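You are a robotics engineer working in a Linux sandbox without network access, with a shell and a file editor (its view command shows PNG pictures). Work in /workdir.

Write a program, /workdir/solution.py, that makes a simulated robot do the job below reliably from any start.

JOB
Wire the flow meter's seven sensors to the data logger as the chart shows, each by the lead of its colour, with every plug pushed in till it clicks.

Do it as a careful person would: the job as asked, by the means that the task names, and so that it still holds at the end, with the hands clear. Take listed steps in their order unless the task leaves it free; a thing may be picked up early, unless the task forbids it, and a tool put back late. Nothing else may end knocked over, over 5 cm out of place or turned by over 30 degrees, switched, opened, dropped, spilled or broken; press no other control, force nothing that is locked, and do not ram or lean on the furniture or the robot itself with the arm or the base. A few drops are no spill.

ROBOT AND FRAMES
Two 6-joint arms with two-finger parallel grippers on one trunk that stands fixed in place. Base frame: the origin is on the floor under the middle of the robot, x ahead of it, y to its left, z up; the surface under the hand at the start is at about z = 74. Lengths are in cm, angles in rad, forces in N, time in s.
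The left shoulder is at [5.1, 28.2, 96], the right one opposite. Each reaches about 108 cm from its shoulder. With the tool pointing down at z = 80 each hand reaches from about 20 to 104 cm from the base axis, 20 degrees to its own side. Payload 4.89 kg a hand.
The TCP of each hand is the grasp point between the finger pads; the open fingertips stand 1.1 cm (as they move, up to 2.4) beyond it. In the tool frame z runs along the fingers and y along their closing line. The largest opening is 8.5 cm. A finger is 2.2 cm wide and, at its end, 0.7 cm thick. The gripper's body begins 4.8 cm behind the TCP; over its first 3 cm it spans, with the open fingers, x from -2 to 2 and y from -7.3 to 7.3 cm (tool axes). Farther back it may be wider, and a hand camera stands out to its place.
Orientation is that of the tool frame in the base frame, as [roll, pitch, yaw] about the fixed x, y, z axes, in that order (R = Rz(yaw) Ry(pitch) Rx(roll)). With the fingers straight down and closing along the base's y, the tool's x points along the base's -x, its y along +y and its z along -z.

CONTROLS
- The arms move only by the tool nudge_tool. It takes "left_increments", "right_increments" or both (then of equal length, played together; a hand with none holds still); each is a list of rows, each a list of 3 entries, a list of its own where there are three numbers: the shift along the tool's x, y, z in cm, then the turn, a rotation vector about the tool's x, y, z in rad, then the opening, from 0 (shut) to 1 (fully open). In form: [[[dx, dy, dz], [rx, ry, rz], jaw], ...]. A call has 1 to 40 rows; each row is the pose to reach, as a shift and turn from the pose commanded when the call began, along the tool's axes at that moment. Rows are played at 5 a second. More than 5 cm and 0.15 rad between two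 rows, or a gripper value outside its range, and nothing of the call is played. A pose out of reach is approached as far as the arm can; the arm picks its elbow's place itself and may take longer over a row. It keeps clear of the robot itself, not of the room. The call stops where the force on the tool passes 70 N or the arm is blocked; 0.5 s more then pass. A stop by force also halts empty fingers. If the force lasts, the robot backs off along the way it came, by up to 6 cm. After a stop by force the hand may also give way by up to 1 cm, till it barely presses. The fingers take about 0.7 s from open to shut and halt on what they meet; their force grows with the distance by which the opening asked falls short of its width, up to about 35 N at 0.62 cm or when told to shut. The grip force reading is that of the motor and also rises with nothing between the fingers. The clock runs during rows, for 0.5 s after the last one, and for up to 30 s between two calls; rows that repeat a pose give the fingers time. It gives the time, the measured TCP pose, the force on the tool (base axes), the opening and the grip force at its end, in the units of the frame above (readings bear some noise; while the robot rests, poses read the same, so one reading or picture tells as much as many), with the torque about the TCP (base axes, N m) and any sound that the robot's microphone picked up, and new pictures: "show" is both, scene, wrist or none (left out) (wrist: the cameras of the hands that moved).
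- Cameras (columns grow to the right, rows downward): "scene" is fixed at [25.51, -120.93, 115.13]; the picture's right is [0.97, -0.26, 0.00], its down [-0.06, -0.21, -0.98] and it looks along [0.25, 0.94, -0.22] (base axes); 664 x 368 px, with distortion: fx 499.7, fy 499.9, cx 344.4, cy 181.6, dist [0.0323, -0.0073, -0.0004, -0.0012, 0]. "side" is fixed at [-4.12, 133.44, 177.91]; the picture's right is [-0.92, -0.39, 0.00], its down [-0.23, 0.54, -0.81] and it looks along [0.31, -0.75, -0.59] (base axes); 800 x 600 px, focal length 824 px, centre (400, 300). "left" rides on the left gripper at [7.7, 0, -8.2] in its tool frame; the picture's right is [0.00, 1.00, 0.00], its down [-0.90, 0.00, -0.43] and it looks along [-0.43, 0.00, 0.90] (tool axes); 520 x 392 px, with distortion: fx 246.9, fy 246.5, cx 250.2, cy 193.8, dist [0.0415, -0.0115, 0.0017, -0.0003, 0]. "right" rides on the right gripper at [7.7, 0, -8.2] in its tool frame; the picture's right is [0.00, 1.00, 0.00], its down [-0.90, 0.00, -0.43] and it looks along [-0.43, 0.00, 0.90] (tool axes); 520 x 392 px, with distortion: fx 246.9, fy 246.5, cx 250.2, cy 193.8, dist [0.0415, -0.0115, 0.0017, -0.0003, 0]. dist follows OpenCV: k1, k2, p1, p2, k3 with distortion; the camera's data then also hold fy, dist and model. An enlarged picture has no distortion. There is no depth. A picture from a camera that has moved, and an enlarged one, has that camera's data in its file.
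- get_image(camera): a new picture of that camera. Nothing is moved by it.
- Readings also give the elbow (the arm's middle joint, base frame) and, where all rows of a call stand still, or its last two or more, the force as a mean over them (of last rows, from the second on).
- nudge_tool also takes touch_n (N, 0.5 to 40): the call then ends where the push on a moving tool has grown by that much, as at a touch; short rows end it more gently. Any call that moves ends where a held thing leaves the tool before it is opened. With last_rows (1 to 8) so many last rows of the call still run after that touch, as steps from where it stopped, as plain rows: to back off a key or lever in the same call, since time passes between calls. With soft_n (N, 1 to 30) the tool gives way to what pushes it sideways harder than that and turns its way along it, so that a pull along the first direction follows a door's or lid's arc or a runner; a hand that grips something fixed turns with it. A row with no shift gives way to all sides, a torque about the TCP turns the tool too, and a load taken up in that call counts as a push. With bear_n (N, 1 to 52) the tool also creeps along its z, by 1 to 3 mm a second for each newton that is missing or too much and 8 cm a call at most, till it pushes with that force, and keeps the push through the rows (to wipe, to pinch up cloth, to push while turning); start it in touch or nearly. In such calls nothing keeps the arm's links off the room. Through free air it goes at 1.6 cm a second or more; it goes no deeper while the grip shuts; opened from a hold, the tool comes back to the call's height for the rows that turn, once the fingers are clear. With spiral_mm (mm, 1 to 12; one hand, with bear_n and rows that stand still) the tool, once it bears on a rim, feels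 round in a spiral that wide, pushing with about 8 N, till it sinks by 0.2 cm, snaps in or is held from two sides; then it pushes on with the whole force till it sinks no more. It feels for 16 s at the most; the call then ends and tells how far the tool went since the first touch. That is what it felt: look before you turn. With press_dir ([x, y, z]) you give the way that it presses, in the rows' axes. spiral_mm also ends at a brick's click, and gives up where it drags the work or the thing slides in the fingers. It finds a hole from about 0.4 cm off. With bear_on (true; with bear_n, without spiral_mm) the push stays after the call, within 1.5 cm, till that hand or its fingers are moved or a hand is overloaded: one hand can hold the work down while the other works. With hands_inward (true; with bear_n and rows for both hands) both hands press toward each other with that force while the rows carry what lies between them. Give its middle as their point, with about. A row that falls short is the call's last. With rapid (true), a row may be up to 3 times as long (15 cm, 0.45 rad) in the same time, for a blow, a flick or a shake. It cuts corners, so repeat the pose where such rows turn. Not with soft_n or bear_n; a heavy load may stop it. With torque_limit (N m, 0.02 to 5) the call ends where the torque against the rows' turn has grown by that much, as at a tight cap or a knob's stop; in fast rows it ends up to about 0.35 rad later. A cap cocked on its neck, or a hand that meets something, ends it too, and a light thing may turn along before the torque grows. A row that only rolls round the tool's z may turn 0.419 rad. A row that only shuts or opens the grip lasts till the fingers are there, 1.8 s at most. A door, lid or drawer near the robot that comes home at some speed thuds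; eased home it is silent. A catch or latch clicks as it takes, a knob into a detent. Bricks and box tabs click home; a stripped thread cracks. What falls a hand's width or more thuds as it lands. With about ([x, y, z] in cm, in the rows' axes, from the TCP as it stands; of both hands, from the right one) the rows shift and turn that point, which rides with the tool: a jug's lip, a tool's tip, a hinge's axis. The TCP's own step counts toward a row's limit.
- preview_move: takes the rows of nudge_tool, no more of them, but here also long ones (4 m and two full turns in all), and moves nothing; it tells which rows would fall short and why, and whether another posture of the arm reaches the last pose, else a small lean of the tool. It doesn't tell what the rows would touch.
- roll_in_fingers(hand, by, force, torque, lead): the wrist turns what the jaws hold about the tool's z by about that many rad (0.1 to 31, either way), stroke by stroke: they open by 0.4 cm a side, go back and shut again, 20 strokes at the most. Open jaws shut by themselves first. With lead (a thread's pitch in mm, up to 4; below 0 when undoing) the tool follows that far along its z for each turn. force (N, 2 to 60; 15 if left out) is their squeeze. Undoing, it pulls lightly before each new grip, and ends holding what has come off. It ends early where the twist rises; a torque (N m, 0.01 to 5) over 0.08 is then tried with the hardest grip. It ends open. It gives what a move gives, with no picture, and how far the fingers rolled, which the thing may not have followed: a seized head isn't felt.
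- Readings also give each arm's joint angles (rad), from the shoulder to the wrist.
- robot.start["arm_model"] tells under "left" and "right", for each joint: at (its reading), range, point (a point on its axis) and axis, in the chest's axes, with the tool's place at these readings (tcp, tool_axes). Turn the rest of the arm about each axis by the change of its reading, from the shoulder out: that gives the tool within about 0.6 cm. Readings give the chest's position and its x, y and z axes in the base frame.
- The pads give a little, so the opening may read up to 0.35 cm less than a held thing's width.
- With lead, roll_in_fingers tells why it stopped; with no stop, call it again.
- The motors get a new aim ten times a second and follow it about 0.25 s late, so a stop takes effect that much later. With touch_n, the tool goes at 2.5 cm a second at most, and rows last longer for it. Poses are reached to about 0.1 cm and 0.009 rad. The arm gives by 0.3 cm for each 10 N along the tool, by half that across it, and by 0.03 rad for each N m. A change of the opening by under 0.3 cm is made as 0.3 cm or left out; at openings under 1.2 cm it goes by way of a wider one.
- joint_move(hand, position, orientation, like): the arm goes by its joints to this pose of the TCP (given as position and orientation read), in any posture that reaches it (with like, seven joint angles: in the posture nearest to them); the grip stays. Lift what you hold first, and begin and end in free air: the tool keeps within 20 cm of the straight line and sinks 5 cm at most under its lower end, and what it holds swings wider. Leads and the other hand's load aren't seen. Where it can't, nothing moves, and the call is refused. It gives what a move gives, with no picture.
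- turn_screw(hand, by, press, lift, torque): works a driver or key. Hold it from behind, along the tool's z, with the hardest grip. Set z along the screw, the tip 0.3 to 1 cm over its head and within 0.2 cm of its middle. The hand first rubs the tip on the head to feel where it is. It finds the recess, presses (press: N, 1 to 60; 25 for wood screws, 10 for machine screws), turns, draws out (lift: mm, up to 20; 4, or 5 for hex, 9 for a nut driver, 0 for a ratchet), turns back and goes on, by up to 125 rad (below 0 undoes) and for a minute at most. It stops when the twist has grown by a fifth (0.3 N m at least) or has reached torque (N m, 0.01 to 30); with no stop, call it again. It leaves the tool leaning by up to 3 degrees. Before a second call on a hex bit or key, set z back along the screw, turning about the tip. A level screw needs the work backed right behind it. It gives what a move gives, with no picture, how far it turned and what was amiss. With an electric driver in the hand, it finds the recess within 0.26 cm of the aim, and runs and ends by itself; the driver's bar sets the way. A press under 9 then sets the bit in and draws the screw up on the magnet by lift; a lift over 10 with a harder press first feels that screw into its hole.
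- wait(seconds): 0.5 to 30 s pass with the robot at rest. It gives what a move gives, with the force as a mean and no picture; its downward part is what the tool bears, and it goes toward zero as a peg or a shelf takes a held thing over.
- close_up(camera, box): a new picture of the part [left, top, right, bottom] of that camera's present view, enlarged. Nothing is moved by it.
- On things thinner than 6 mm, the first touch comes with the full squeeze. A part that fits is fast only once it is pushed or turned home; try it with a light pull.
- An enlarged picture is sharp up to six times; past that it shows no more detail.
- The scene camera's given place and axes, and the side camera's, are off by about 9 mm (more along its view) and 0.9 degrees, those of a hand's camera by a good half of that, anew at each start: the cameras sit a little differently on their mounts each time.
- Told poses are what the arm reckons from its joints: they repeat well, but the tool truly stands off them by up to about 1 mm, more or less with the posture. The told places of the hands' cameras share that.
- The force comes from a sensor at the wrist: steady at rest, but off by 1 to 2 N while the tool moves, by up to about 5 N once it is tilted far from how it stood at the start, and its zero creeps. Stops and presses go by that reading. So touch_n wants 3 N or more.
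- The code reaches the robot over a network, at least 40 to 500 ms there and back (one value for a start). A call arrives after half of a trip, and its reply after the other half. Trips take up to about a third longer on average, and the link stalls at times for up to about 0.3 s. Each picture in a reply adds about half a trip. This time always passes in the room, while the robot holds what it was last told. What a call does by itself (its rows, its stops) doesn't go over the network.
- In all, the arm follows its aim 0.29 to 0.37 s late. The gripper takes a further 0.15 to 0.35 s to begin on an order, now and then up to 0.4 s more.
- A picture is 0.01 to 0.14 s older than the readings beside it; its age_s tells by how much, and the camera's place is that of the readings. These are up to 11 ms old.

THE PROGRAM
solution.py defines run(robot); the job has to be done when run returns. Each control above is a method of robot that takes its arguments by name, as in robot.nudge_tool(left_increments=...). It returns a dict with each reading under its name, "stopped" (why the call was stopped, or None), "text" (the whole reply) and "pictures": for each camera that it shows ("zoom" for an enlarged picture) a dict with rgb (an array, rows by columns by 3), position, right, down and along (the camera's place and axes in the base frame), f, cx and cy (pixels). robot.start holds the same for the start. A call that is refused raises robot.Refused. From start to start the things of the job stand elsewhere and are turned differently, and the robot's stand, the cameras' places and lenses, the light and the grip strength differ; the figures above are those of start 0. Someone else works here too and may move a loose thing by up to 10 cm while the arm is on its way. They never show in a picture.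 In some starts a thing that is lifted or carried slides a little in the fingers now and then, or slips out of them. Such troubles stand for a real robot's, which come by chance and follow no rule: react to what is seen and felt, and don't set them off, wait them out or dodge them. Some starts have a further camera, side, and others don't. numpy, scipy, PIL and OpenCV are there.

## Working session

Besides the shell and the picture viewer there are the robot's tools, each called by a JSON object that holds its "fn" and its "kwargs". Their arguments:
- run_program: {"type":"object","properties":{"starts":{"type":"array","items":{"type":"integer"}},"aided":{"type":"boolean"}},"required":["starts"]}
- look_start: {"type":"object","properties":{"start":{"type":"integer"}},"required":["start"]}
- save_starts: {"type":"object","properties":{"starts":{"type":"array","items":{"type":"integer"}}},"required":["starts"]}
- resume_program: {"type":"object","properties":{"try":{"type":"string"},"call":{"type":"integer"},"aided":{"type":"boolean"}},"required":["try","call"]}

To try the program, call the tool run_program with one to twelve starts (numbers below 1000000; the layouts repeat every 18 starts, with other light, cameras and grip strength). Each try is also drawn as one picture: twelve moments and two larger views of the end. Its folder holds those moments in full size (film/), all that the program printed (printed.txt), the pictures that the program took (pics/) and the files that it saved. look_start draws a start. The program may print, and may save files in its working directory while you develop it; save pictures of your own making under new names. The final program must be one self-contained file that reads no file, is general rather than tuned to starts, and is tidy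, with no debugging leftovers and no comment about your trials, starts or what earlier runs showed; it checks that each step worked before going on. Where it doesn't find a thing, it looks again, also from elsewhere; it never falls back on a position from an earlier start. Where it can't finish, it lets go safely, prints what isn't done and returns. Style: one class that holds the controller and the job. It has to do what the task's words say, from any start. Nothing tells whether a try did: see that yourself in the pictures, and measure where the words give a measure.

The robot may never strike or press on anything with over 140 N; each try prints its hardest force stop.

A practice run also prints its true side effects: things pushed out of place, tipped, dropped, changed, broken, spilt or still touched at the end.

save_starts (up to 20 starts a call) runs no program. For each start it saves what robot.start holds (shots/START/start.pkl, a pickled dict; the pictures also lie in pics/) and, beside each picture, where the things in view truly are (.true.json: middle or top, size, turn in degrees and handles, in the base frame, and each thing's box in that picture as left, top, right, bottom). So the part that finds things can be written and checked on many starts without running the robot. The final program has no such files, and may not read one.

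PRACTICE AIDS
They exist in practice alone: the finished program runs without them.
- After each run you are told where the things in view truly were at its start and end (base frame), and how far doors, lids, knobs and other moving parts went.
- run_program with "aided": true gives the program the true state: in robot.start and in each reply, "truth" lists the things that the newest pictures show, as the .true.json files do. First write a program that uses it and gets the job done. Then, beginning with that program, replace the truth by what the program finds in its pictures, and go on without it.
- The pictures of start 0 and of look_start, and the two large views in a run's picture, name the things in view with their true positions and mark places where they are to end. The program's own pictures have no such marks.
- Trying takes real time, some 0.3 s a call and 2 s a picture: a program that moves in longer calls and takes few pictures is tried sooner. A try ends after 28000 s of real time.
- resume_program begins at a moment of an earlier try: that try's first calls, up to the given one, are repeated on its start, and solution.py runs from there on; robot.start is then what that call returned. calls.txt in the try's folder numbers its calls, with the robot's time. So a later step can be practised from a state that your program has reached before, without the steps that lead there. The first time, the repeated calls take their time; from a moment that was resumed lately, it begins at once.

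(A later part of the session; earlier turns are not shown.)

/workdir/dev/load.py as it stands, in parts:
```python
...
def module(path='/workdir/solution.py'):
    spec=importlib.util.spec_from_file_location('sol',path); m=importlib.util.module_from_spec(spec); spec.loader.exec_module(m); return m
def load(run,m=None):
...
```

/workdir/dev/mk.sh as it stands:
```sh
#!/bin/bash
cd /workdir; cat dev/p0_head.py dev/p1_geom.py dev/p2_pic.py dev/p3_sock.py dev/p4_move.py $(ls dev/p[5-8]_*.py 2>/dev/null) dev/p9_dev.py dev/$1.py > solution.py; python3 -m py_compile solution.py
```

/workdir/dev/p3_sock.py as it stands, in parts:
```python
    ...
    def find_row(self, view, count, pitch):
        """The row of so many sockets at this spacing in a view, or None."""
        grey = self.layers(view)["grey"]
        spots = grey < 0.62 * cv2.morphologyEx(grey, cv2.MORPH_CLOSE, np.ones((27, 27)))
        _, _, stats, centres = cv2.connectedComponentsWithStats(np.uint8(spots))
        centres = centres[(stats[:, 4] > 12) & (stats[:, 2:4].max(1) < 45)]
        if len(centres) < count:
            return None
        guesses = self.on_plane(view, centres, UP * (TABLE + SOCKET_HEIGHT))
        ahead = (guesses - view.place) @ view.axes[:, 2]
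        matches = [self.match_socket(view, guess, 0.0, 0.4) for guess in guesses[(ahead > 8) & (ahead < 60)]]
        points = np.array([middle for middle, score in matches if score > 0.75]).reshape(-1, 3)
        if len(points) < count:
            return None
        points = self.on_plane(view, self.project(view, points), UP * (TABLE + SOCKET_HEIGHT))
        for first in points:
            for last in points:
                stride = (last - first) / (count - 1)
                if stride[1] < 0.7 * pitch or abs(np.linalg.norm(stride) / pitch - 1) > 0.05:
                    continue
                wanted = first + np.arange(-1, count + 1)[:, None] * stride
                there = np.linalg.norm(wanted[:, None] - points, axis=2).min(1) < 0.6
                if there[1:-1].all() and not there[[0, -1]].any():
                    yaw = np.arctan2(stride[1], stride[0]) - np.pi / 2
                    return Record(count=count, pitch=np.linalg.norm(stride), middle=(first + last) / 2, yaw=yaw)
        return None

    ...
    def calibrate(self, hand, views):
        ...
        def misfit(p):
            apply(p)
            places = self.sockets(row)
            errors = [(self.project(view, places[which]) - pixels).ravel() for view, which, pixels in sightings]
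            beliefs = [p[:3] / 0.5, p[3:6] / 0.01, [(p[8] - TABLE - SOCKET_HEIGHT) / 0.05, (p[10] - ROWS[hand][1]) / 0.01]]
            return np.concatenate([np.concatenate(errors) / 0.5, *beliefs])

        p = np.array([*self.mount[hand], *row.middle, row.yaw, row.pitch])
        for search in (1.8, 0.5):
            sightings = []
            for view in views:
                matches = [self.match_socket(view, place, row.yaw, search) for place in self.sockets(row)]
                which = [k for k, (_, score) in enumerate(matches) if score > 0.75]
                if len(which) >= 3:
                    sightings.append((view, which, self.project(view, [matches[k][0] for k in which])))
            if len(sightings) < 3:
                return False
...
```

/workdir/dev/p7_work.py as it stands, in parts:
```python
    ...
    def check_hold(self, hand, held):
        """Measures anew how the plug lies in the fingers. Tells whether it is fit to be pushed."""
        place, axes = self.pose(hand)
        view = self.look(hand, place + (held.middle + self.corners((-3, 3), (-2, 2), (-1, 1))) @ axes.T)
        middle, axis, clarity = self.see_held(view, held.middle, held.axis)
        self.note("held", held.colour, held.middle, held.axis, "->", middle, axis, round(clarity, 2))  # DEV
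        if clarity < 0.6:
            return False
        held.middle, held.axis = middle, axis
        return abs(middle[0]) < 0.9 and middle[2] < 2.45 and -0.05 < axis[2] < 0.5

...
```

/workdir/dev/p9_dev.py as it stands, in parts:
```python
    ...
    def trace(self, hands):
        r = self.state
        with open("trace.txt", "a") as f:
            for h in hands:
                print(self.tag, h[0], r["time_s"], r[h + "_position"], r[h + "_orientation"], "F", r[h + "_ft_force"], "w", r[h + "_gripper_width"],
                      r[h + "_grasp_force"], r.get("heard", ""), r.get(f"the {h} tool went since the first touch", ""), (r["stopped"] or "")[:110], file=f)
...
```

```bash
cd /workdir/dev; cat p8_job.py p9_dev.py x3.py; cat load.py ov.py t32.py fake.py
```

```text
    # ------------------------------------------------------------- the job

    def park(self, hand):
        side = OUTWARD[hand]
        self.opening[hand] = FULL_OPENING
        place, axes = self.pose(hand)
        lifted = np.array([*place[:2], max(place[2], TABLE + 26)])
        return self.move(hand, [(lifted, axes), (np.array([38, 72 * side, 108]), self.attitude(0.5 * side))], step=4.8)

    def survey_row(self, hand, middle):
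        """Finds a hand's row of sockets and the way its camera sits. Gives the views of the row, or None."""
        self.tag = "row"  # DEV
        for ahead, aside in ((-1, 20), (-9, 20), (-1, 32), (-1, 8), (-9, 32), (-9, 8)):
            self.move(hand, [(np.array([middle[0] + ahead, middle[1] + aside * OUTWARD[hand], TABLE + 21]), self.attitude(0, 0.5))])
            views = [self.look(hand)]
            row = self.find_row(views[0], *ROWS[hand])
            if row is None:
                continue
            self.rows[hand] = row
            self.tag = "cal"  # DEV
            for yaw, lean in ((0.6, 0.35), (0, 0.9), (-0.6, 0.35)):
                self.move(hand, [self.pose_to_see(hand, row.middle, 23, self.attitude(row.yaw + yaw, lean))])
                views.append(self.look(hand))
            if self.calibrate(hand, views):
                return views
            del self.rows[hand]
            self.mount[hand] = np.zeros(6)
        return None

    def survey_chart(self, numerals):
        """The logger's socket for each colour, once two readings of the chart agree; or None."""
        hand, readings = "right", []
        self.tag = "chart"  # DEV
        for offset, yaw in (((0, 8, 28), 0), ((-5, 16, 28), 0), ((-5, 0, 28), 0), ((-10, 12, 30), 0.3)):
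            self.move(hand, [(self.rows[hand].middle + offset, self.attitude(yaw, 0.88))])
            view = self.look(hand)
            whole = self.read_chart(view, numerals)
            if whole is None:
                continue
            near = self.read_chart(self.look(hand, view.place + 30 * self.rays(view, whole.bounds)), numerals)
            for reading in (whole, near):
                if reading and reading.plain and reading.match > 0.7:
                    if reading.sockets in readings:
                        return reading.sockets
                    readings.append(reading.sockets)
        return None

    def survey(self):
        """Finds both rows of sockets and which lead belongs in which. Tells whether all was found."""
        middles = [plug.middle - LEAD_LENGTH / 2 * self.heading(plug.yaw) for view in self.first_view.values() for plug in self.find_plugs(view)]
        middle = np.median(middles or [self.pose(hand)[0] for hand in HANDS], 0)
        self.park("left")
        views = self.survey_row("right", middle)
        self.targets["right"] = views and self.survey_chart(self.read_numerals(views[0]))
        self.park("right")
        views = self.survey_row("left", middle)
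        self.targets["left"] = views and next(filter(None, map(self.read_labels, (views[2], views[0], views[1], views[3]))), None)
        self.calibrated = True
        return all(self.targets.values())

    def next_plug(self, hand, plugs, waiting):
        """The plug to take next, and whether it may go straight to its socket."""
        tried = self.tried[hand]

        def covered(plug):
            return [other for other in plugs.values() if other is not plug and self.covers(hand, plug.colour, other.middle)
                    and len(tried[other.colour]) < 7 and tried[other.colour].count("shifted") < 3]

        def cost(plug):
            grasp = self.best_grasp(plug, tried[plug.colour])
            return (0.5 * grasp.cost if grasp else 50) + 6 * len(covered(plug)) + 1.5 * waiting.index(plug.colour) + len(tried[plug.colour]) ** 2 / 4

        plug = min(plugs.values(), key=cost)
        return (covered(plug)[0], False) if covered(plug) else (plug, True)

    def handle(self, hand, plug, before, draw=None):
        """Takes a plug and seats it; or shifts it to a better place, if its grasp will not do for that,
        the leads before it need the room or it is to be drawn outward. Gives what came of it."""
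        found = self.hover(hand, plug, self.tried[hand][plug.colour])
        self.note("take", plug.colour, before, found and (found[1].kind, round(found[1].cost, 2), found[1].behind))  # DEV
        if not found:
            return "unseen"
        fresh, grasp = found
        plug.middle, plug.yaw = fresh.middle, fresh.yaw
        self.code = grasp.kind[0]  # DEV
        held = self.pick(hand, plug.colour, grasp)
        if held is None:
            return grasp.kind
        outcome = "shifted"
        if not before and not draw and grasp.kind in ("full", "shallow") and held.width < 1.55:
            if self.bring(hand, held) and self.seat(hand, held):
                return "seated"
            outcome = "missed"
            place, axes = self.pose(hand)
            plug.middle, plug.yaw = place + axes @ held.middle, np.arctan2(*(axes @ held.axis)[1::-1])
        if self.holds(hand, held):
            self.shift(hand, held, *self.free_spot(hand, plug, before, draw or -10))
        else:
            self.let_go(hand, 2.3)
        return outcome

    def take_up_slack(self, hand, plug):
        """Has the other hand draw a lead along by its far plug, so that its slack pushes no other lead off the table."""
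        other = OTHER[hand]
        self.park(hand)
        for far in self.loose_plugs(other, [plug.colour]).values():
            self.tried[other][far.colour].append(self.handle(other, far, [], self.slack(hand, plug)))
        self.park(other)
        return "drawn"

    def serve(self, hand):
        """Seats the loose plugs of a hand's side, from the inner sockets outward."""
        order = sorted(COLOURS, key=lambda colour: -OUTWARD[hand] * self.targets[hand][colour])
        tried = self.tried[hand] = {colour: [] for colour in COLOURS}
        while waiting := [colour for colour in order if colour not in self.seated[hand] and len(tried[colour]) < MOST_TRIES]:
            if sum(k not in ("shifted", "seated", "drawn") for t in tried.values() for k in t) > 14 or self.state["time_s"] > 1700:  # DEV
                raise TimeoutError  # DEV
            plugs = self.loose_plugs(hand, waiting)
            self.note("plugs", hand, [(c[0], self.in_row(self.rows[hand], p.middle)[:2].round(1).tolist(), round(p.yaw, 1)) for c, p in plugs.items()])  # DEV
            if not plugs:
                break
            plug, straight = self.next_plug(hand, plugs, waiting)
            before = [] if straight else [colour for colour in waiting if colour != plug.colour and self.covers(hand, colour, plug.middle)]
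            self.code = ""  # DEV
            draw = straight and plug.colour not in self.seated[OTHER[hand]] and self.slack(hand, plug) > 6
            if draw and tried[plug.colour].count("drawn") < 3:
                tried[plug.colour].append(self.take_up_slack(hand, plug))
            else:
                tried[plug.colour].append(self.handle(hand, plug, before))
            print(hand[0] + plug.colour[0] + self.code + dict(drawn="~", seated="+", shifted=">", missed="-", unseen="?").get(tried[plug.colour][-1], "0"), end=" ")  # DEV

    def inspect(self, hand):
        """Looks whether a side's plugs are all home. One that is gone counts as loose
        again, and one that may stand out or has not clicked is pressed again."""
        seated, outs = self.seated[hand], {}
        for viewpoint in ((-6.5, 0), (-5, 7), (-5, -7)):
            view = self.overview(hand, viewpoint)
            outs = {colour: self.standing_out(hand, view, colour) if outs.get(colour) is None else outs[colour] for colour in seated}
            if None not in outs.values():
                break
        usual = np.median([out for out in outs.values() if out is not None] or [0])
        whole = len(seated) == len(COLOURS)
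        for colour, out in outs.items():
            if out is None:
                del seated[colour]
            elif out > usual + (0.35 if (hand, colour) in self.pressed_again else 0.15) or not seated[colour]:
                self.pressed_again.add((hand, colour))
                self.press_again(hand, colour)
            else:
                continue
            print("!" + hand[0] + colour[0], out and round(out - usual, 2), end=" ")  # DEV
            whole = False
        return whole

    def wire(self):
        """Seats both ends of every lead, till a look at both devices finds nothing amiss."""
        for _ in range(4):
            self.serve("left")
            self.park("left")
            self.serve("right")
            whole = self.inspect("right")
            self.park("right")
            if self.inspect("left") and whole:
                break

    def leave(self):
        """Puts down whatever is held, takes the hands away and prints what is not done."""
        for hand in HANDS:
            if self.opening[hand] == 0:
                self.set_down(hand, 2.3)
            self.park(hand)
        for hand, device in zip(HANDS, ("flow meter", "data logger")):
            undone = [colour for colour in COLOURS if not self.seated[hand].get(colour)]
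            if undone:
                print(f"Not clicked home in the {device}: {', '.join(undone)}.")

    def run(self):
        try:
            if self.survey():
                self.wire()
            else:
                print("The sockets, their labels or the chart could not be read.")
        except self.robot.Refused as refusal:
            print(f"The robot refused a move: {refusal}")
        except TimeoutError:  # DEV
            print("gave up")  # DEV
        self.leave()

    # DEVBEGIN
    kept = None
    tag = ""

    def keep(self, view):
        if self.kept is None:
            self.kept = []
        view.tag = self.tag
        view.time = self.state["time_s"]
        view.mount = self.mount[view.hand].copy()
        view.truth = self.state.get("truth")
        view.seated = {h: dict(c) for h, c in self.seated.items()}
        self.kept.append(Record(**dict(vars(view), layers=None)))

    def dump(self):
        import pickle
        out = [{k: v for k, v in vars(view).items() if k != "layers"} for view in self.kept or []]
        pickle.dump(dict(views=out, rows={h: vars(r) for h, r in self.rows.items() if r}, mount=self.mount, targets=self.targets), open("views.pkl", "wb"))

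    def note(self, *words):
        with open("trace.txt", "a") as f, np.printoptions(precision=2, suppress=True, linewidth=250, legacy="1.25"):
            print("#", self.state["time_s"], *words, file=f)

    @classmethod
    def resumed(cls, robot, run):
        robot.start = dict(robot.wait(seconds=0.5), pictures={h: robot.get_image(camera=h)["pictures"][h] for h in HANDS})
        job = cls(robot)
        job.restore(run)
        return job

    def restore(self, run):
        import pickle, re
        D = pickle.load(open(f"/workdir/runs/{run}/views.pkl", "rb"))
        self.mount = D["mount"]
        self.rows = {h: Record(**r) for h, r in D["rows"].items()}
        self.calibrated = True
        self.targets = D["targets"]
        for h in HANDS:
            w = self.state[h + "_gripper_width"]
            self.opening[h] = 0.0 if self.state[h + "_grasp_force"] > 10 else min(w, 8.5)
        return D

    def trace(self, hands):
        r = self.state
        with open("trace.txt", "a") as f:
            for h in hands:
                print(self.tag, h[0], r["time_s"], r[h + "_position"], r[h + "_orientation"], "F", r[h + "_ft_force"], "w", r[h + "_gripper_width"],
                      r[h + "_grasp_force"], r.get("heard", ""), r.get(f"the {h} tool went since the first touch", ""), (r["stopped"] or "")[:110], file=f)
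    # DEVEND


def run(robot):
    job = Wiring(robot)
    try:
        job.run()
    finally:
        job.dump()
import sys,pickle,importlib.util,copy
import numpy as np,cv2
from types import SimpleNamespace as Record
np.set_printoptions(precision=3,suppress=True,linewidth=200)
def module(path='/workdir/solution.py'):
    spec=importlib.util.spec_from_file_location('sol',path); m=importlib.util.module_from_spec(spec); spec.loader.exec_module(m); return m
def load(run,m=None):
    m=m or module()
    import re
    s=int(re.search(r'start(\d+)',run).group(1))%18
    W=m.Wiring(Record(start=pickle.load(open(f'/workdir/shots/{s}/start.pkl','rb'))))
    D=pickle.load(open(run+'/views.pkl','rb'))
    W.mount=D['mount']; W.rows={h:Record(**r) for h,r in D['rows'].items()}; W.calibrated=True; W.targets=D.get('targets',{})
    V=[Record(layers=None,**v) for v in D['views']]
    for v in V: W.mounted(v,W.mount[v.hand])
    return W,V
def sheet(ims,cols,name='/workdir/dev/show.png',size=(520,392)):
    ims=[cv2.resize(i,size,interpolation=cv2.INTER_AREA) for i in ims]
    while len(ims)%cols: ims.append(ims[0]*0)
    cv2.imwrite(name,np.vstack([np.hstack(ims[i:i+cols]) for i in range(0,len(ims),cols)])[...,::-1])
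from load import *
# ov.py run_start[:tag[:indices]] ...
ims=[]
for a in sys.argv[2:]:
    r,tag,idx=(a.split(':')+['',''])[:3]
    W,V=load(f'/workdir/runs/{r}')
    O=[v for v in V if v.tag in (tag or 'over').split('+')]
    if idx.startswith('t'):
        lo,hi=map(float,idx[1:].split('-')); O=[v for v in O if lo<=v.time<=hi]
    elif idx: O=[O[int(k)] for k in idx.split(',')]
    for v in O:
        im=v.rgb[::-1,::-1].copy(); cv2.putText(im,f'{r[9:]} {v.tag} t{v.time:.0f}',(5,20),0,0.6,(255,255,0),2); ims.append(im)
n=int(sys.argv[1]); w=min(520,1760//n)
sheet(ims,n,size=(w,w*392//520))
from load import *
m=module(); W,V=load('/workdir/runs/017_start68',m); W.calibrated=False
ims=[]
for v in V:
    if v.tag=='row' and v.hand=='left':
        grey=W.layers(v)['grey']
        spots = grey < 0.62 * cv2.morphologyEx(grey, cv2.MORPH_CLOSE, np.ones((27, 27)))
        _, _, stats, centres = cv2.connectedComponentsWithStats(np.uint8(spots))
        centres = centres[(stats[:, 4] > 12) & (stats[:, 2:4].max(1) < 45)]
        guesses = W.on_plane(v, centres, m.UP * 77.6)
        ahead = (guesses - v.place) @ v.axes[:, 2]
        M=[W.match_socket(v,g,0.0,0.4) for g in guesses[(ahead > 8) & (ahead < 60)]]
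        print(v.time,[(p.round(1).tolist(),round(float(s),2)) for p,s in M if s>0.55])
        im=v.rgb.copy(); im[spots]=(im[spots]*0.5+(127,0,0)).astype(np.uint8); ims.append(im[::-1,::-1])
sheet(ims[:2],2,size=(880,664))
# dry run of the control flow against recorded pictures, to catch plain errors
from load import *
import os,random,sys
from scipy.spatial.transform import Rotation as R
m=module(); run=sys.argv[1]; W,V=load('/workdir/runs/'+run,m); random.seed(int(sys.argv[2]) if len(sys.argv)>2 else 0)
os.makedirs('/tmp/fake',exist_ok=True); os.chdir('/tmp/fake')
class Fake:
    class Refused(Exception): pass
    def __init__(s): s.start=W.robot.start; s.s=dict(s.start); s.s.pop('pictures'); s.s['stopped']=None; s.n=0
    def nudge_tool(s,**k):
        s.s=dict(s.s); s.s['heard']=None; s.s['time_s']+=1; s.n+=1
        for h in m.HANDS:
            rows=k.get(h+'_increments')
            if not rows: continue
            assert 1<=len(rows)<=40
            prev=np.zeros(3); 
            for r in rows: assert np.linalg.norm(np.array(r[0])-prev)<=5 and 0<=r[2]<=1; prev=np.array(r[0])
            A=R.from_euler('xyz',s.s[h+'_orientation']); p=np.array(s.s[h+'_position'])+A.apply(rows[-1][0])
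            if k.get('bear_n',0)>15 and random.random()<0.7: p=p+A.apply(k['press_dir'])*0.3; s.s['heard']='snap' if random.random()<0.7 else None
            s.s[h+'_position']=list(p); s.s[h+'_orientation']=list((A*R.from_rotvec(rows[-1][1])).as_euler('xyz'))
            w=s.s[h+'_gripper_width']
            s.s[h+'_gripper_width']=rows[-1][2]*8.5 if rows[-1][2]>0 else {5.0:3.0,1.5:0.35,1.6:0.8,2.2:1.4,2.6:1.4}.get(round(w,1),w)
        return s.s
    def pic(s,h,zoom):
        p=np.array(s.s[h+'_position']); A=R.from_euler('xyz',s.s[h+'_orientation']).as_matrix()
        v=min((v for v in V if v.hand==h and (v.focal[0]>300)==zoom),key=lambda v:np.linalg.norm(v.pose[0]-p)+10*np.abs(v.pose[1]-A).sum()+random.random())
        return dict(rgb=v.rgb,position=v.told_place,right=v.told_axes[:,0],down=v.told_axes[:,1],along=v.told_axes[:,2],f=v.focal[0],fy=v.focal[1],cx=v.centre[0],cy=v.centre[1],dist=v.dist)
    def get_image(s,camera): return dict(pictures={camera:s.pic(camera,False)})
    def close_up(s,camera,box): return dict(pictures={'zoom':s.pic(camera,True)})
    def wait(s,seconds): return s.s
f=Fake(); m.run(f); print(f.n)
```

```bash
cd /workdir/dev; mkdir -p old3; cp p*.py old3/; sed -i 's|abs(np.linalg.norm(stride) / pitch - 1) > 0.05|abs(np.linalg.norm(stride) / pitch - 1) > 0.12|' p3_sock.py; ./mk.sh x3; python3 t32.py; grep -n "held white" /workdir/runs/017_start62/trace.txt; python3 ov.py 3 017_start62:held:t810-895
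```

```text
28.7 [([47.1, -16.9, 77.2], 0.6), ([51.8, -12.7, 77.6], 0.94), ([52.0, -22.3, 77.6], 0.95), ([51.9, -17.5, 77.6], 0.95), ([52.3, -41.5, 77.6], 0.94), ([52.2, -36.7, 77.6], 0.94), ([52.1, -31.8, 77.6], 0.95), ([52.1, -27.0, 77.5], 0.93), ([55.3, -17.1, 77.7], 0.6), ([76.0, 2.2, 77.6], 0.67), ([94.8, -38.3, 78.0], 0.56)]
30.3 [([38.2, -22.5, 77.2], 0.57), ([38.0, -20.4, 77.6], 0.62), ([39.5, -10.2, 77.2], 0.56), ([40.7, -13.9, 77.4], 0.63), ([45.6, -15.0, 77.5], 0.61), ([46.5, -17.0, 77.4], 0.73), ([47.3, -4.0, 77.6], 0.67), ([48.1, -6.2, 77.6], 0.8), ([52.3, -17.4, 77.6], 0.96), ([52.2, -12.7, 77.6], 0.96), ([52.6, -31.7, 77.6], 0.96), ([52.5, -26.9, 77.6], 0.95), ([52.4, -22.2, 77.6], 0.96), ([53.1, -52.6, 77.6], 0.95), ([52.8, -41.4, 77.6], 0.95), ([52.7, -36.6, 77.6], 0.96), ([57.5, -57.3, 78.0], 0.59), ([56.8, -17.1, 77.6], 0.66)]
32.3 [([47.0, -23.8, 77.8], 0.56), ([48.6, -14.0, 77.3], 0.64), ([52.4, -32.7, 77.6], 0.94), ([52.3, -27.9, 77.6], 0.94), ([52.2, -23.1, 77.6], 0.94), ([52.1, -18.2, 77.6], 0.95), ([52.1, -13.4, 77.6], 0.95), ([55.7, -19.7, 77.5], 0.55), ([55.6, -19.5, 77.7], 0.65), ([91.7, -15.8, 78.0], 0.58), ([90.8, 41.4, 77.9], 0.61)]
34.9 [([47.9, -48.9, 77.7], 0.56), ([48.1, -54.6, 77.9], 0.59), ([51.8, -21.6, 77.6], 0.94), ([51.7, -16.8, 77.6], 0.94), ([52.0, -31.1, 77.6], 0.94), ([51.9, -26.3, 77.6], 0.94), ([52.4, -56.0, 77.6], 0.95), ([52.3, -51.8, 77.6], 0.95), ([52.1, -40.6, 77.6], 0.95), ([52.1, -35.8, 77.6], 0.94), ([55.1, -54.0, 78.0], 0.59), ([55.1, -59.1, 78.0], 0.69), ([55.1, -14.5, 77.7], 0.57), ([55.3, -31.0, 77.6], 0.57), ([55.3, -30.9, 77.6], 0.59), ([55.6, -39.9, 77.8], 0.62)]
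37.6 [([39.6, -9.4, 77.3], 0.61), ([40.9, -13.1, 77.2], 0.58), ([45.9, -13.6, 77.5], 0.56), ([47.5, -3.3, 77.6], 0.59), ([48.3, -5.1, 77.6], 0.76), ([52.5, -13.4, 77.6], 0.96), ([53.0, -37.5, 77.6], 0.95), ([52.9, -32.7, 77.6], 0.96), ([52.8, -27.8, 77.5], 0.95), ([52.7, -23.0, 77.6], 0.96), ([52.6, -18.2, 77.6], 0.96), ([53.1, -42.4, 77.6], 0.95), ([57.2, -19.4, 77.6], 0.64), ([57.2, -17.8, 77.5], 0.64), ([60.1, -18.7, 77.6], 0.68), ([86.1, 42.2, 77.6], 0.62)]
40.0 [([37.9, -21.5, 77.5], 0.68), ([38.1, -23.3, 77.2], 0.56), ([45.4, -16.0, 77.5], 0.6), ([46.3, -17.9, 77.4], 0.71), ([52.3, -21.5, 77.6], 0.96), ([52.2, -16.8, 77.6], 0.96), ([52.1, -12.1, 77.6], 0.95), ([52.5, -31.0, 77.6], 0.96), ([52.4, -26.3, 77.5], 0.95), ([52.9, -51.7, 77.6], 0.96), ([52.6, -40.6, 77.6], 0.95), ([52.6, -35.8, 77.6], 0.96), ([53.1, -64.4, 77.6], 0.94), ([53.1, -60.1, 77.6], 0.96), ([53.0, -55.9, 77.6], 0.95), ([57.3, -58.9, 78.0], 0.61), ([57.3, -53.9, 78.0], 0.58), ([57.5, -69.2, 77.2], 0.74), ([56.6, -14.5, 77.6], 0.58), ([57.3, -41.1, 77.6], 0.61), ([69.1, -48.2, 77.3], 0.58), ([81.8, 11.6, 77.7], 0.69), ([88.4, -91.6, 77.2], 0.57)]
94:# 287.4 held white [-0.04  0.    1.98] [-0.99  0.    0.17] -> [ 0.25 -0.01  1.96] [-0.99  0.    0.17] 0.78
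289:# 816.4 held white [-0.06  0.    1.97] [-0.99  0.    0.17] -> [-0.15  0.09  2.03] [-0.99  0.    0.16] 0.59
302:# 855.0 held white [-0.03  0.    1.98] [-0.98  0.    0.17] -> [0.51 0.15 1.83] [-0.97  0.05  0.24] 0.6
314:# 892.5 held white [0.   0.   1.97] [-0.99  0.    0.17] -> [0.33 0.13 1.94] [-0.99  0.04  0.17] 0.66
```

View /workdir/dev/show.png

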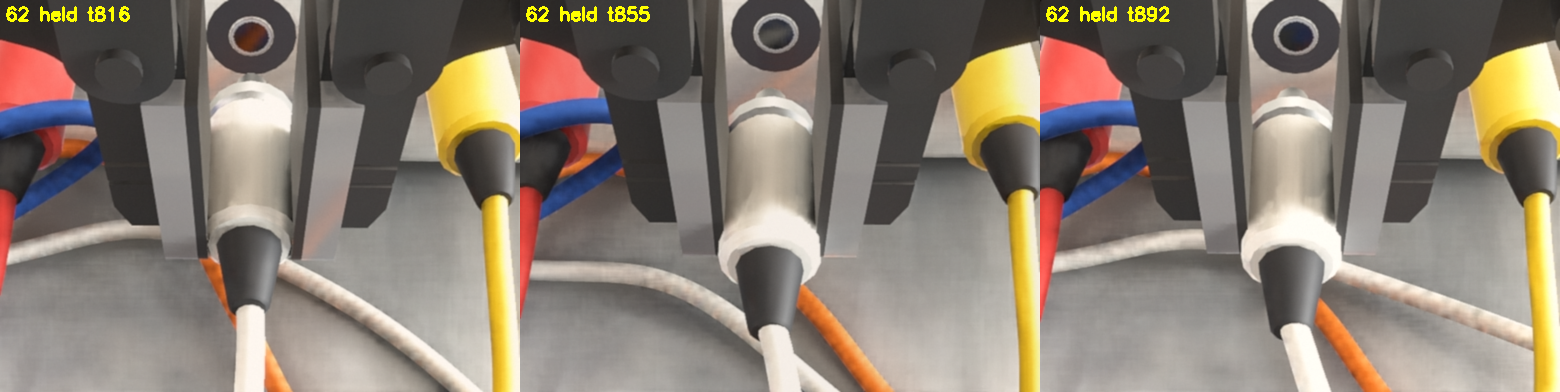

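```bash
cd /workdir/runs; python3 - <<'E'
import glob,re,collections,numpy as np
D=collections.defaultdict(list)
for f in sorted(glob.glob('01[3-7]_*/trace.txt')):
    for l in open(f):
        m=re.match(r'# (\S+) held (\w+) .*-> (.*) (\S+)$',l)
        if m:
            c=float(m[4]); D[m[2]].append(c)
            if c<0.7: print(f.split('/')[0],m[1],m[2],m[3],c)
for k,v in D.items(): print(k,len(v),np.percentile(v,[0,2,10,50]).round(2))
E
grep -h "calib" 01[3-7]_*/trace.txt | cut -c1-200 | awk '{print}' | tail -30
```

```text
013_start21 155.6 white [ 0.16 -0.02  2.25] [-0.99 -0.02  0.1 ] 0.62
017_start62 816.4 white [-0.15  0.09  2.03] [-0.99  0.    0.16] 0.59
017_start62 855.0 white [0.51 0.15 1.83] [-0.97  0.05  0.24] 0.6
017_start62 892.5 white [0.33 0.13 1.94] [-0.99  0.04  0.17] 0.66
orange 70 [0.81 0.81 0.86 0.93]
purple 70 [0.75 0.78 0.8  0.85]
white 72 [0.59 0.61 0.75 0.83]
green 71 [0.75 0.77 0.8  0.87]
blue 70 [0.74 0.76 0.79 0.9 ]
yellow 72 [0.79 0.81 0.86 0.93]
red 69 [0.79 0.84 0.86 0.91]
# 34.6 calib left [-0.35  0.31  1.08 -0.    0.   -0.01 67.47 13.   77.58 -0.    4.5 ] 0.07909373793232533 [7, 5, 7, 5]
# 18.1 calib right [  0.25   0.04  -0.    -0.     0.     0.    52.55 -64.49  77.59   0.     3.9 ] 0.05367257546588178 [8, 6, 8, 8]
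# 42.6 calib left [  0.2    0.31   0.63  -0.     0.     0.01  52.54 -26.93  77.59  -0.     4.49] 0.060147519421164475 [7, 5, 5, 5]
# 15.3 calib right [  0.08   0.2   -0.22  -0.     0.01   0.01  82.53 -24.39  77.6    0.     3.9 ] 0.0387514239673834 [8, 6, 8, 6]
# 35.2 calib left [-0.05 -0.35  0.51 -0.01  0.    0.01 82.51 13.08 77.58  0.    4.5 ] 0.07517072224104027 [7, 5, 7, 5]
# 16.8 calib right [ -0.08   0.28  -0.45  -0.01  -0.01  -0.    72.5  -19.52  77.43   0.     3.9 ] 0.05753749764360805 [8, 7, 8, 6]
# 46.9 calib left [-0.2   0.07 -0.7  -0.01  0.    0.01 72.47 17.96 77.57  0.    4.5 ] 0.12117694466975593 [7, 6, 7, 6]
# 15.2 calib right [ -0.14  -0.1    0.55   0.     0.    -0.    67.36 -14.39  77.58  -0.     3.9 ] 0.06723270111668711 [8, 6, 8, 6]
# 36.0 calib left [ 0.4   0.32 -0.09  0.01  0.01  0.   67.5  23.13 77.61 -0.    4.5 ] 0.1031942187186985 [7, 5, 7, 5]
# 15.4 calib right [ -0.38   0.33   0.09  -0.01  -0.     0.    82.51 -24.32  77.57  -0.     3.9 ] 0.05108027256694925 [8, 6, 8, 7]
# 36.0 calib left [ 0.02 -0.53 -0.23 -0.   -0.    0.01 82.49 13.02 77.58 -0.    4.5 ] 0.09014340535748033 [7, 5, 7, 5]
# 13.3 calib right [ -0.17  -0.7   -0.17   0.     0.     0.01  82.42 -14.58  77.6    0.01   3.9 ] 0.07171452688733382 [8, 6, 8, 6]
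# 30.9 calib left [ 0.3   0.21  0.67 -0.   -0.   -0.01 82.47 23.01 77.58  0.01  4.5 ] 0.12615208909200248 [7, 5, 7, 5]
# 14.9 calib right [ -0.03  -0.3    0.75  -0.     0.01   0.    77.35 -19.52  77.61  -0.     3.9 ] 0.05395672100870286 [8, 6, 8, 6]
# 34.0 calib left [ 0.28  0.6   0.38 -0.    0.   -0.   77.5  18.06 77.59  0.    4.5 ] 0.06010735335277673 [7, 6, 7, 6]
# 13.7 calib right [  0.41   0.04  -0.54   0.    -0.01   0.    72.47 -24.42  77.58  -0.     3.9 ] 0.05399212935215303 [8, 6, 8, 6]
# 32.9 calib left [-0.17  0.37  0.23 -0.01  0.   -0.   72.44 13.04 77.55 -0.    4.5 ] 0.09262588601711741 [7, 6, 7, 6]
# 17.0 calib right [  0.1    0.28  -0.32  -0.    -0.01  -0.01  67.46 -24.46  77.59   0.     3.9 ] 0.03484359576496843 [8, 6, 8, 6]
# 39.5 calib left [-0.08  0.19 -0.32 -0.   -0.01 -0.01 67.52 13.04 77.61 -0.    4.5 ] 0.04602148290771879 [7, 5, 7, 6]
# 15.8 calib right [ 0.24  0.2   0.41 -0.    0.01  0.   72.47 -9.5  77.56  0.    3.9 ] 0.0834984515408621 [8, 6, 8, 6]
# 37.3 calib left [ 0.01  0.2   0.04 -0.01  0.   -0.   72.4  27.97 77.55 -0.    4.5 ] 0.08038978710484912 [7, 6, 7, 6]
# 14.4 calib right [ 0.12  0.09  0.37  0.    0.01 -0.   72.57 -9.5  77.6   0.    3.9 ] 0.060224826922407715 [8, 6, 8, 6]
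# 33.1 calib left [-0.15 -0.07  0.44 -0.01  0.    0.01 72.53 27.95 77.61 -0.    4.5 ] 0.06641642621680433 [7, 5, 7, 5]
# 16.6 calib right [ -0.04  -0.27   0.47  -0.    -0.     0.    52.42 -64.44  77.61  -0.     3.9 ] 0.07012045912817655 [8, 6, 8, 6]
# 14.6 calib right [  0.23  -0.17   0.44  -0.01   0.01   0.    72.41 -29.42  77.6   -0.     3.9 ] 0.06064232780420298 [8, 6, 8, 6]
# 34.3 calib left [-0.05  0.39  0.29  0.    0.01 -0.   72.54  8.08 77.61  0.    4.5 ] 0.13171148543007405 [7, 5, 7, 5]
# 15.3 calib right [  0.2   -0.26   1.16   0.     0.01   0.01  82.5  -24.54  77.61   0.     3.9 ] 0.03155369202616498 [8, 6, 8, 6]
# 35.5 calib left [-0.42 -0.07 -0.81 -0.   -0.01 -0.01 82.48 13.04 77.6  -0.    4.5 ] 0.04283429268241434 [7, 5, 7, 6]
# 14.2 calib right [ -0.04   0.38  -0.06  -0.01   0.    -0.    72.4  -19.49  77.62  -0.     3.9 ] 0.05092978654714386 [8, 6, 8, 6]
# 32.5 calib left [-0.36 -0.17 -0.17  0.    0.   -0.   72.42 17.93 77.58 -0.    4.5 ] 0.05966850918876787 [7, 5, 7, 5]
```

```bash
cd /workdir/dev; sed -i 's|if clarity < 0.6:|if clarity < 0.5:|' p7_work.py; sed -i 's|for search in (1.8, 0.5):|for search in (1.8, 1.0, 0.5):|' p3_sock.py; ./mk.sh x3; python3 - <<'E'
from load import *
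m=module(); W,V=load('/workdir/runs/017_start68',m); W.calibrated=False
for v in V:
    if v.tag=='row' and v.hand=='left': print(v.time, W.find_row(v,7,4.5))
E
python3 fake.py 017_start62 1 | tail -3
```

```text
28.7 namespace(count=7, pitch=np.float64(4.784125384958228), middle=array([ 52.034, -27.123,  77.6  ]), yaw=np.float64(0.016873556967266))
30.3 namespace(count=7, pitch=np.float64(4.780821024631924), middle=array([ 52.504, -27.034,  77.6  ]), yaw=np.float64(0.020188777077032594))
32.3 None
34.9 None
37.6 namespace(count=7, pitch=np.float64(4.834149300235808), middle=array([ 52.795, -27.871,  77.6  ]), yaw=np.float64(0.020147425630997695))
40.0 namespace(count=7, pitch=np.float64(4.7397489685598275), middle=array([ 52.325, -26.363,  77.6  ]), yaw=np.float64(0.02025563583702028))
lpb> lof+ lbc> lps~ lp? lwb> lwb> lpf~ lg? lp~ lpc> lgb> lbc> lbc> lwf+ lpb> lgb> lgb> lyf+ lrf+ lgs+ lbc> lbc> lbc> lbf+ lpf+ rr? rwf> rwf> rr? rwf> rr? rb? rbf+ rr? rr? ro? rrc> ryf> rrc> roc> ryf> ry? ryc> rwf+ roc> roc> rgb> rgb> ryf+ rgb> rpf+ rg? rob> rgb> rof+ rgf+ rr? rr? rr? rrf+ 576
```

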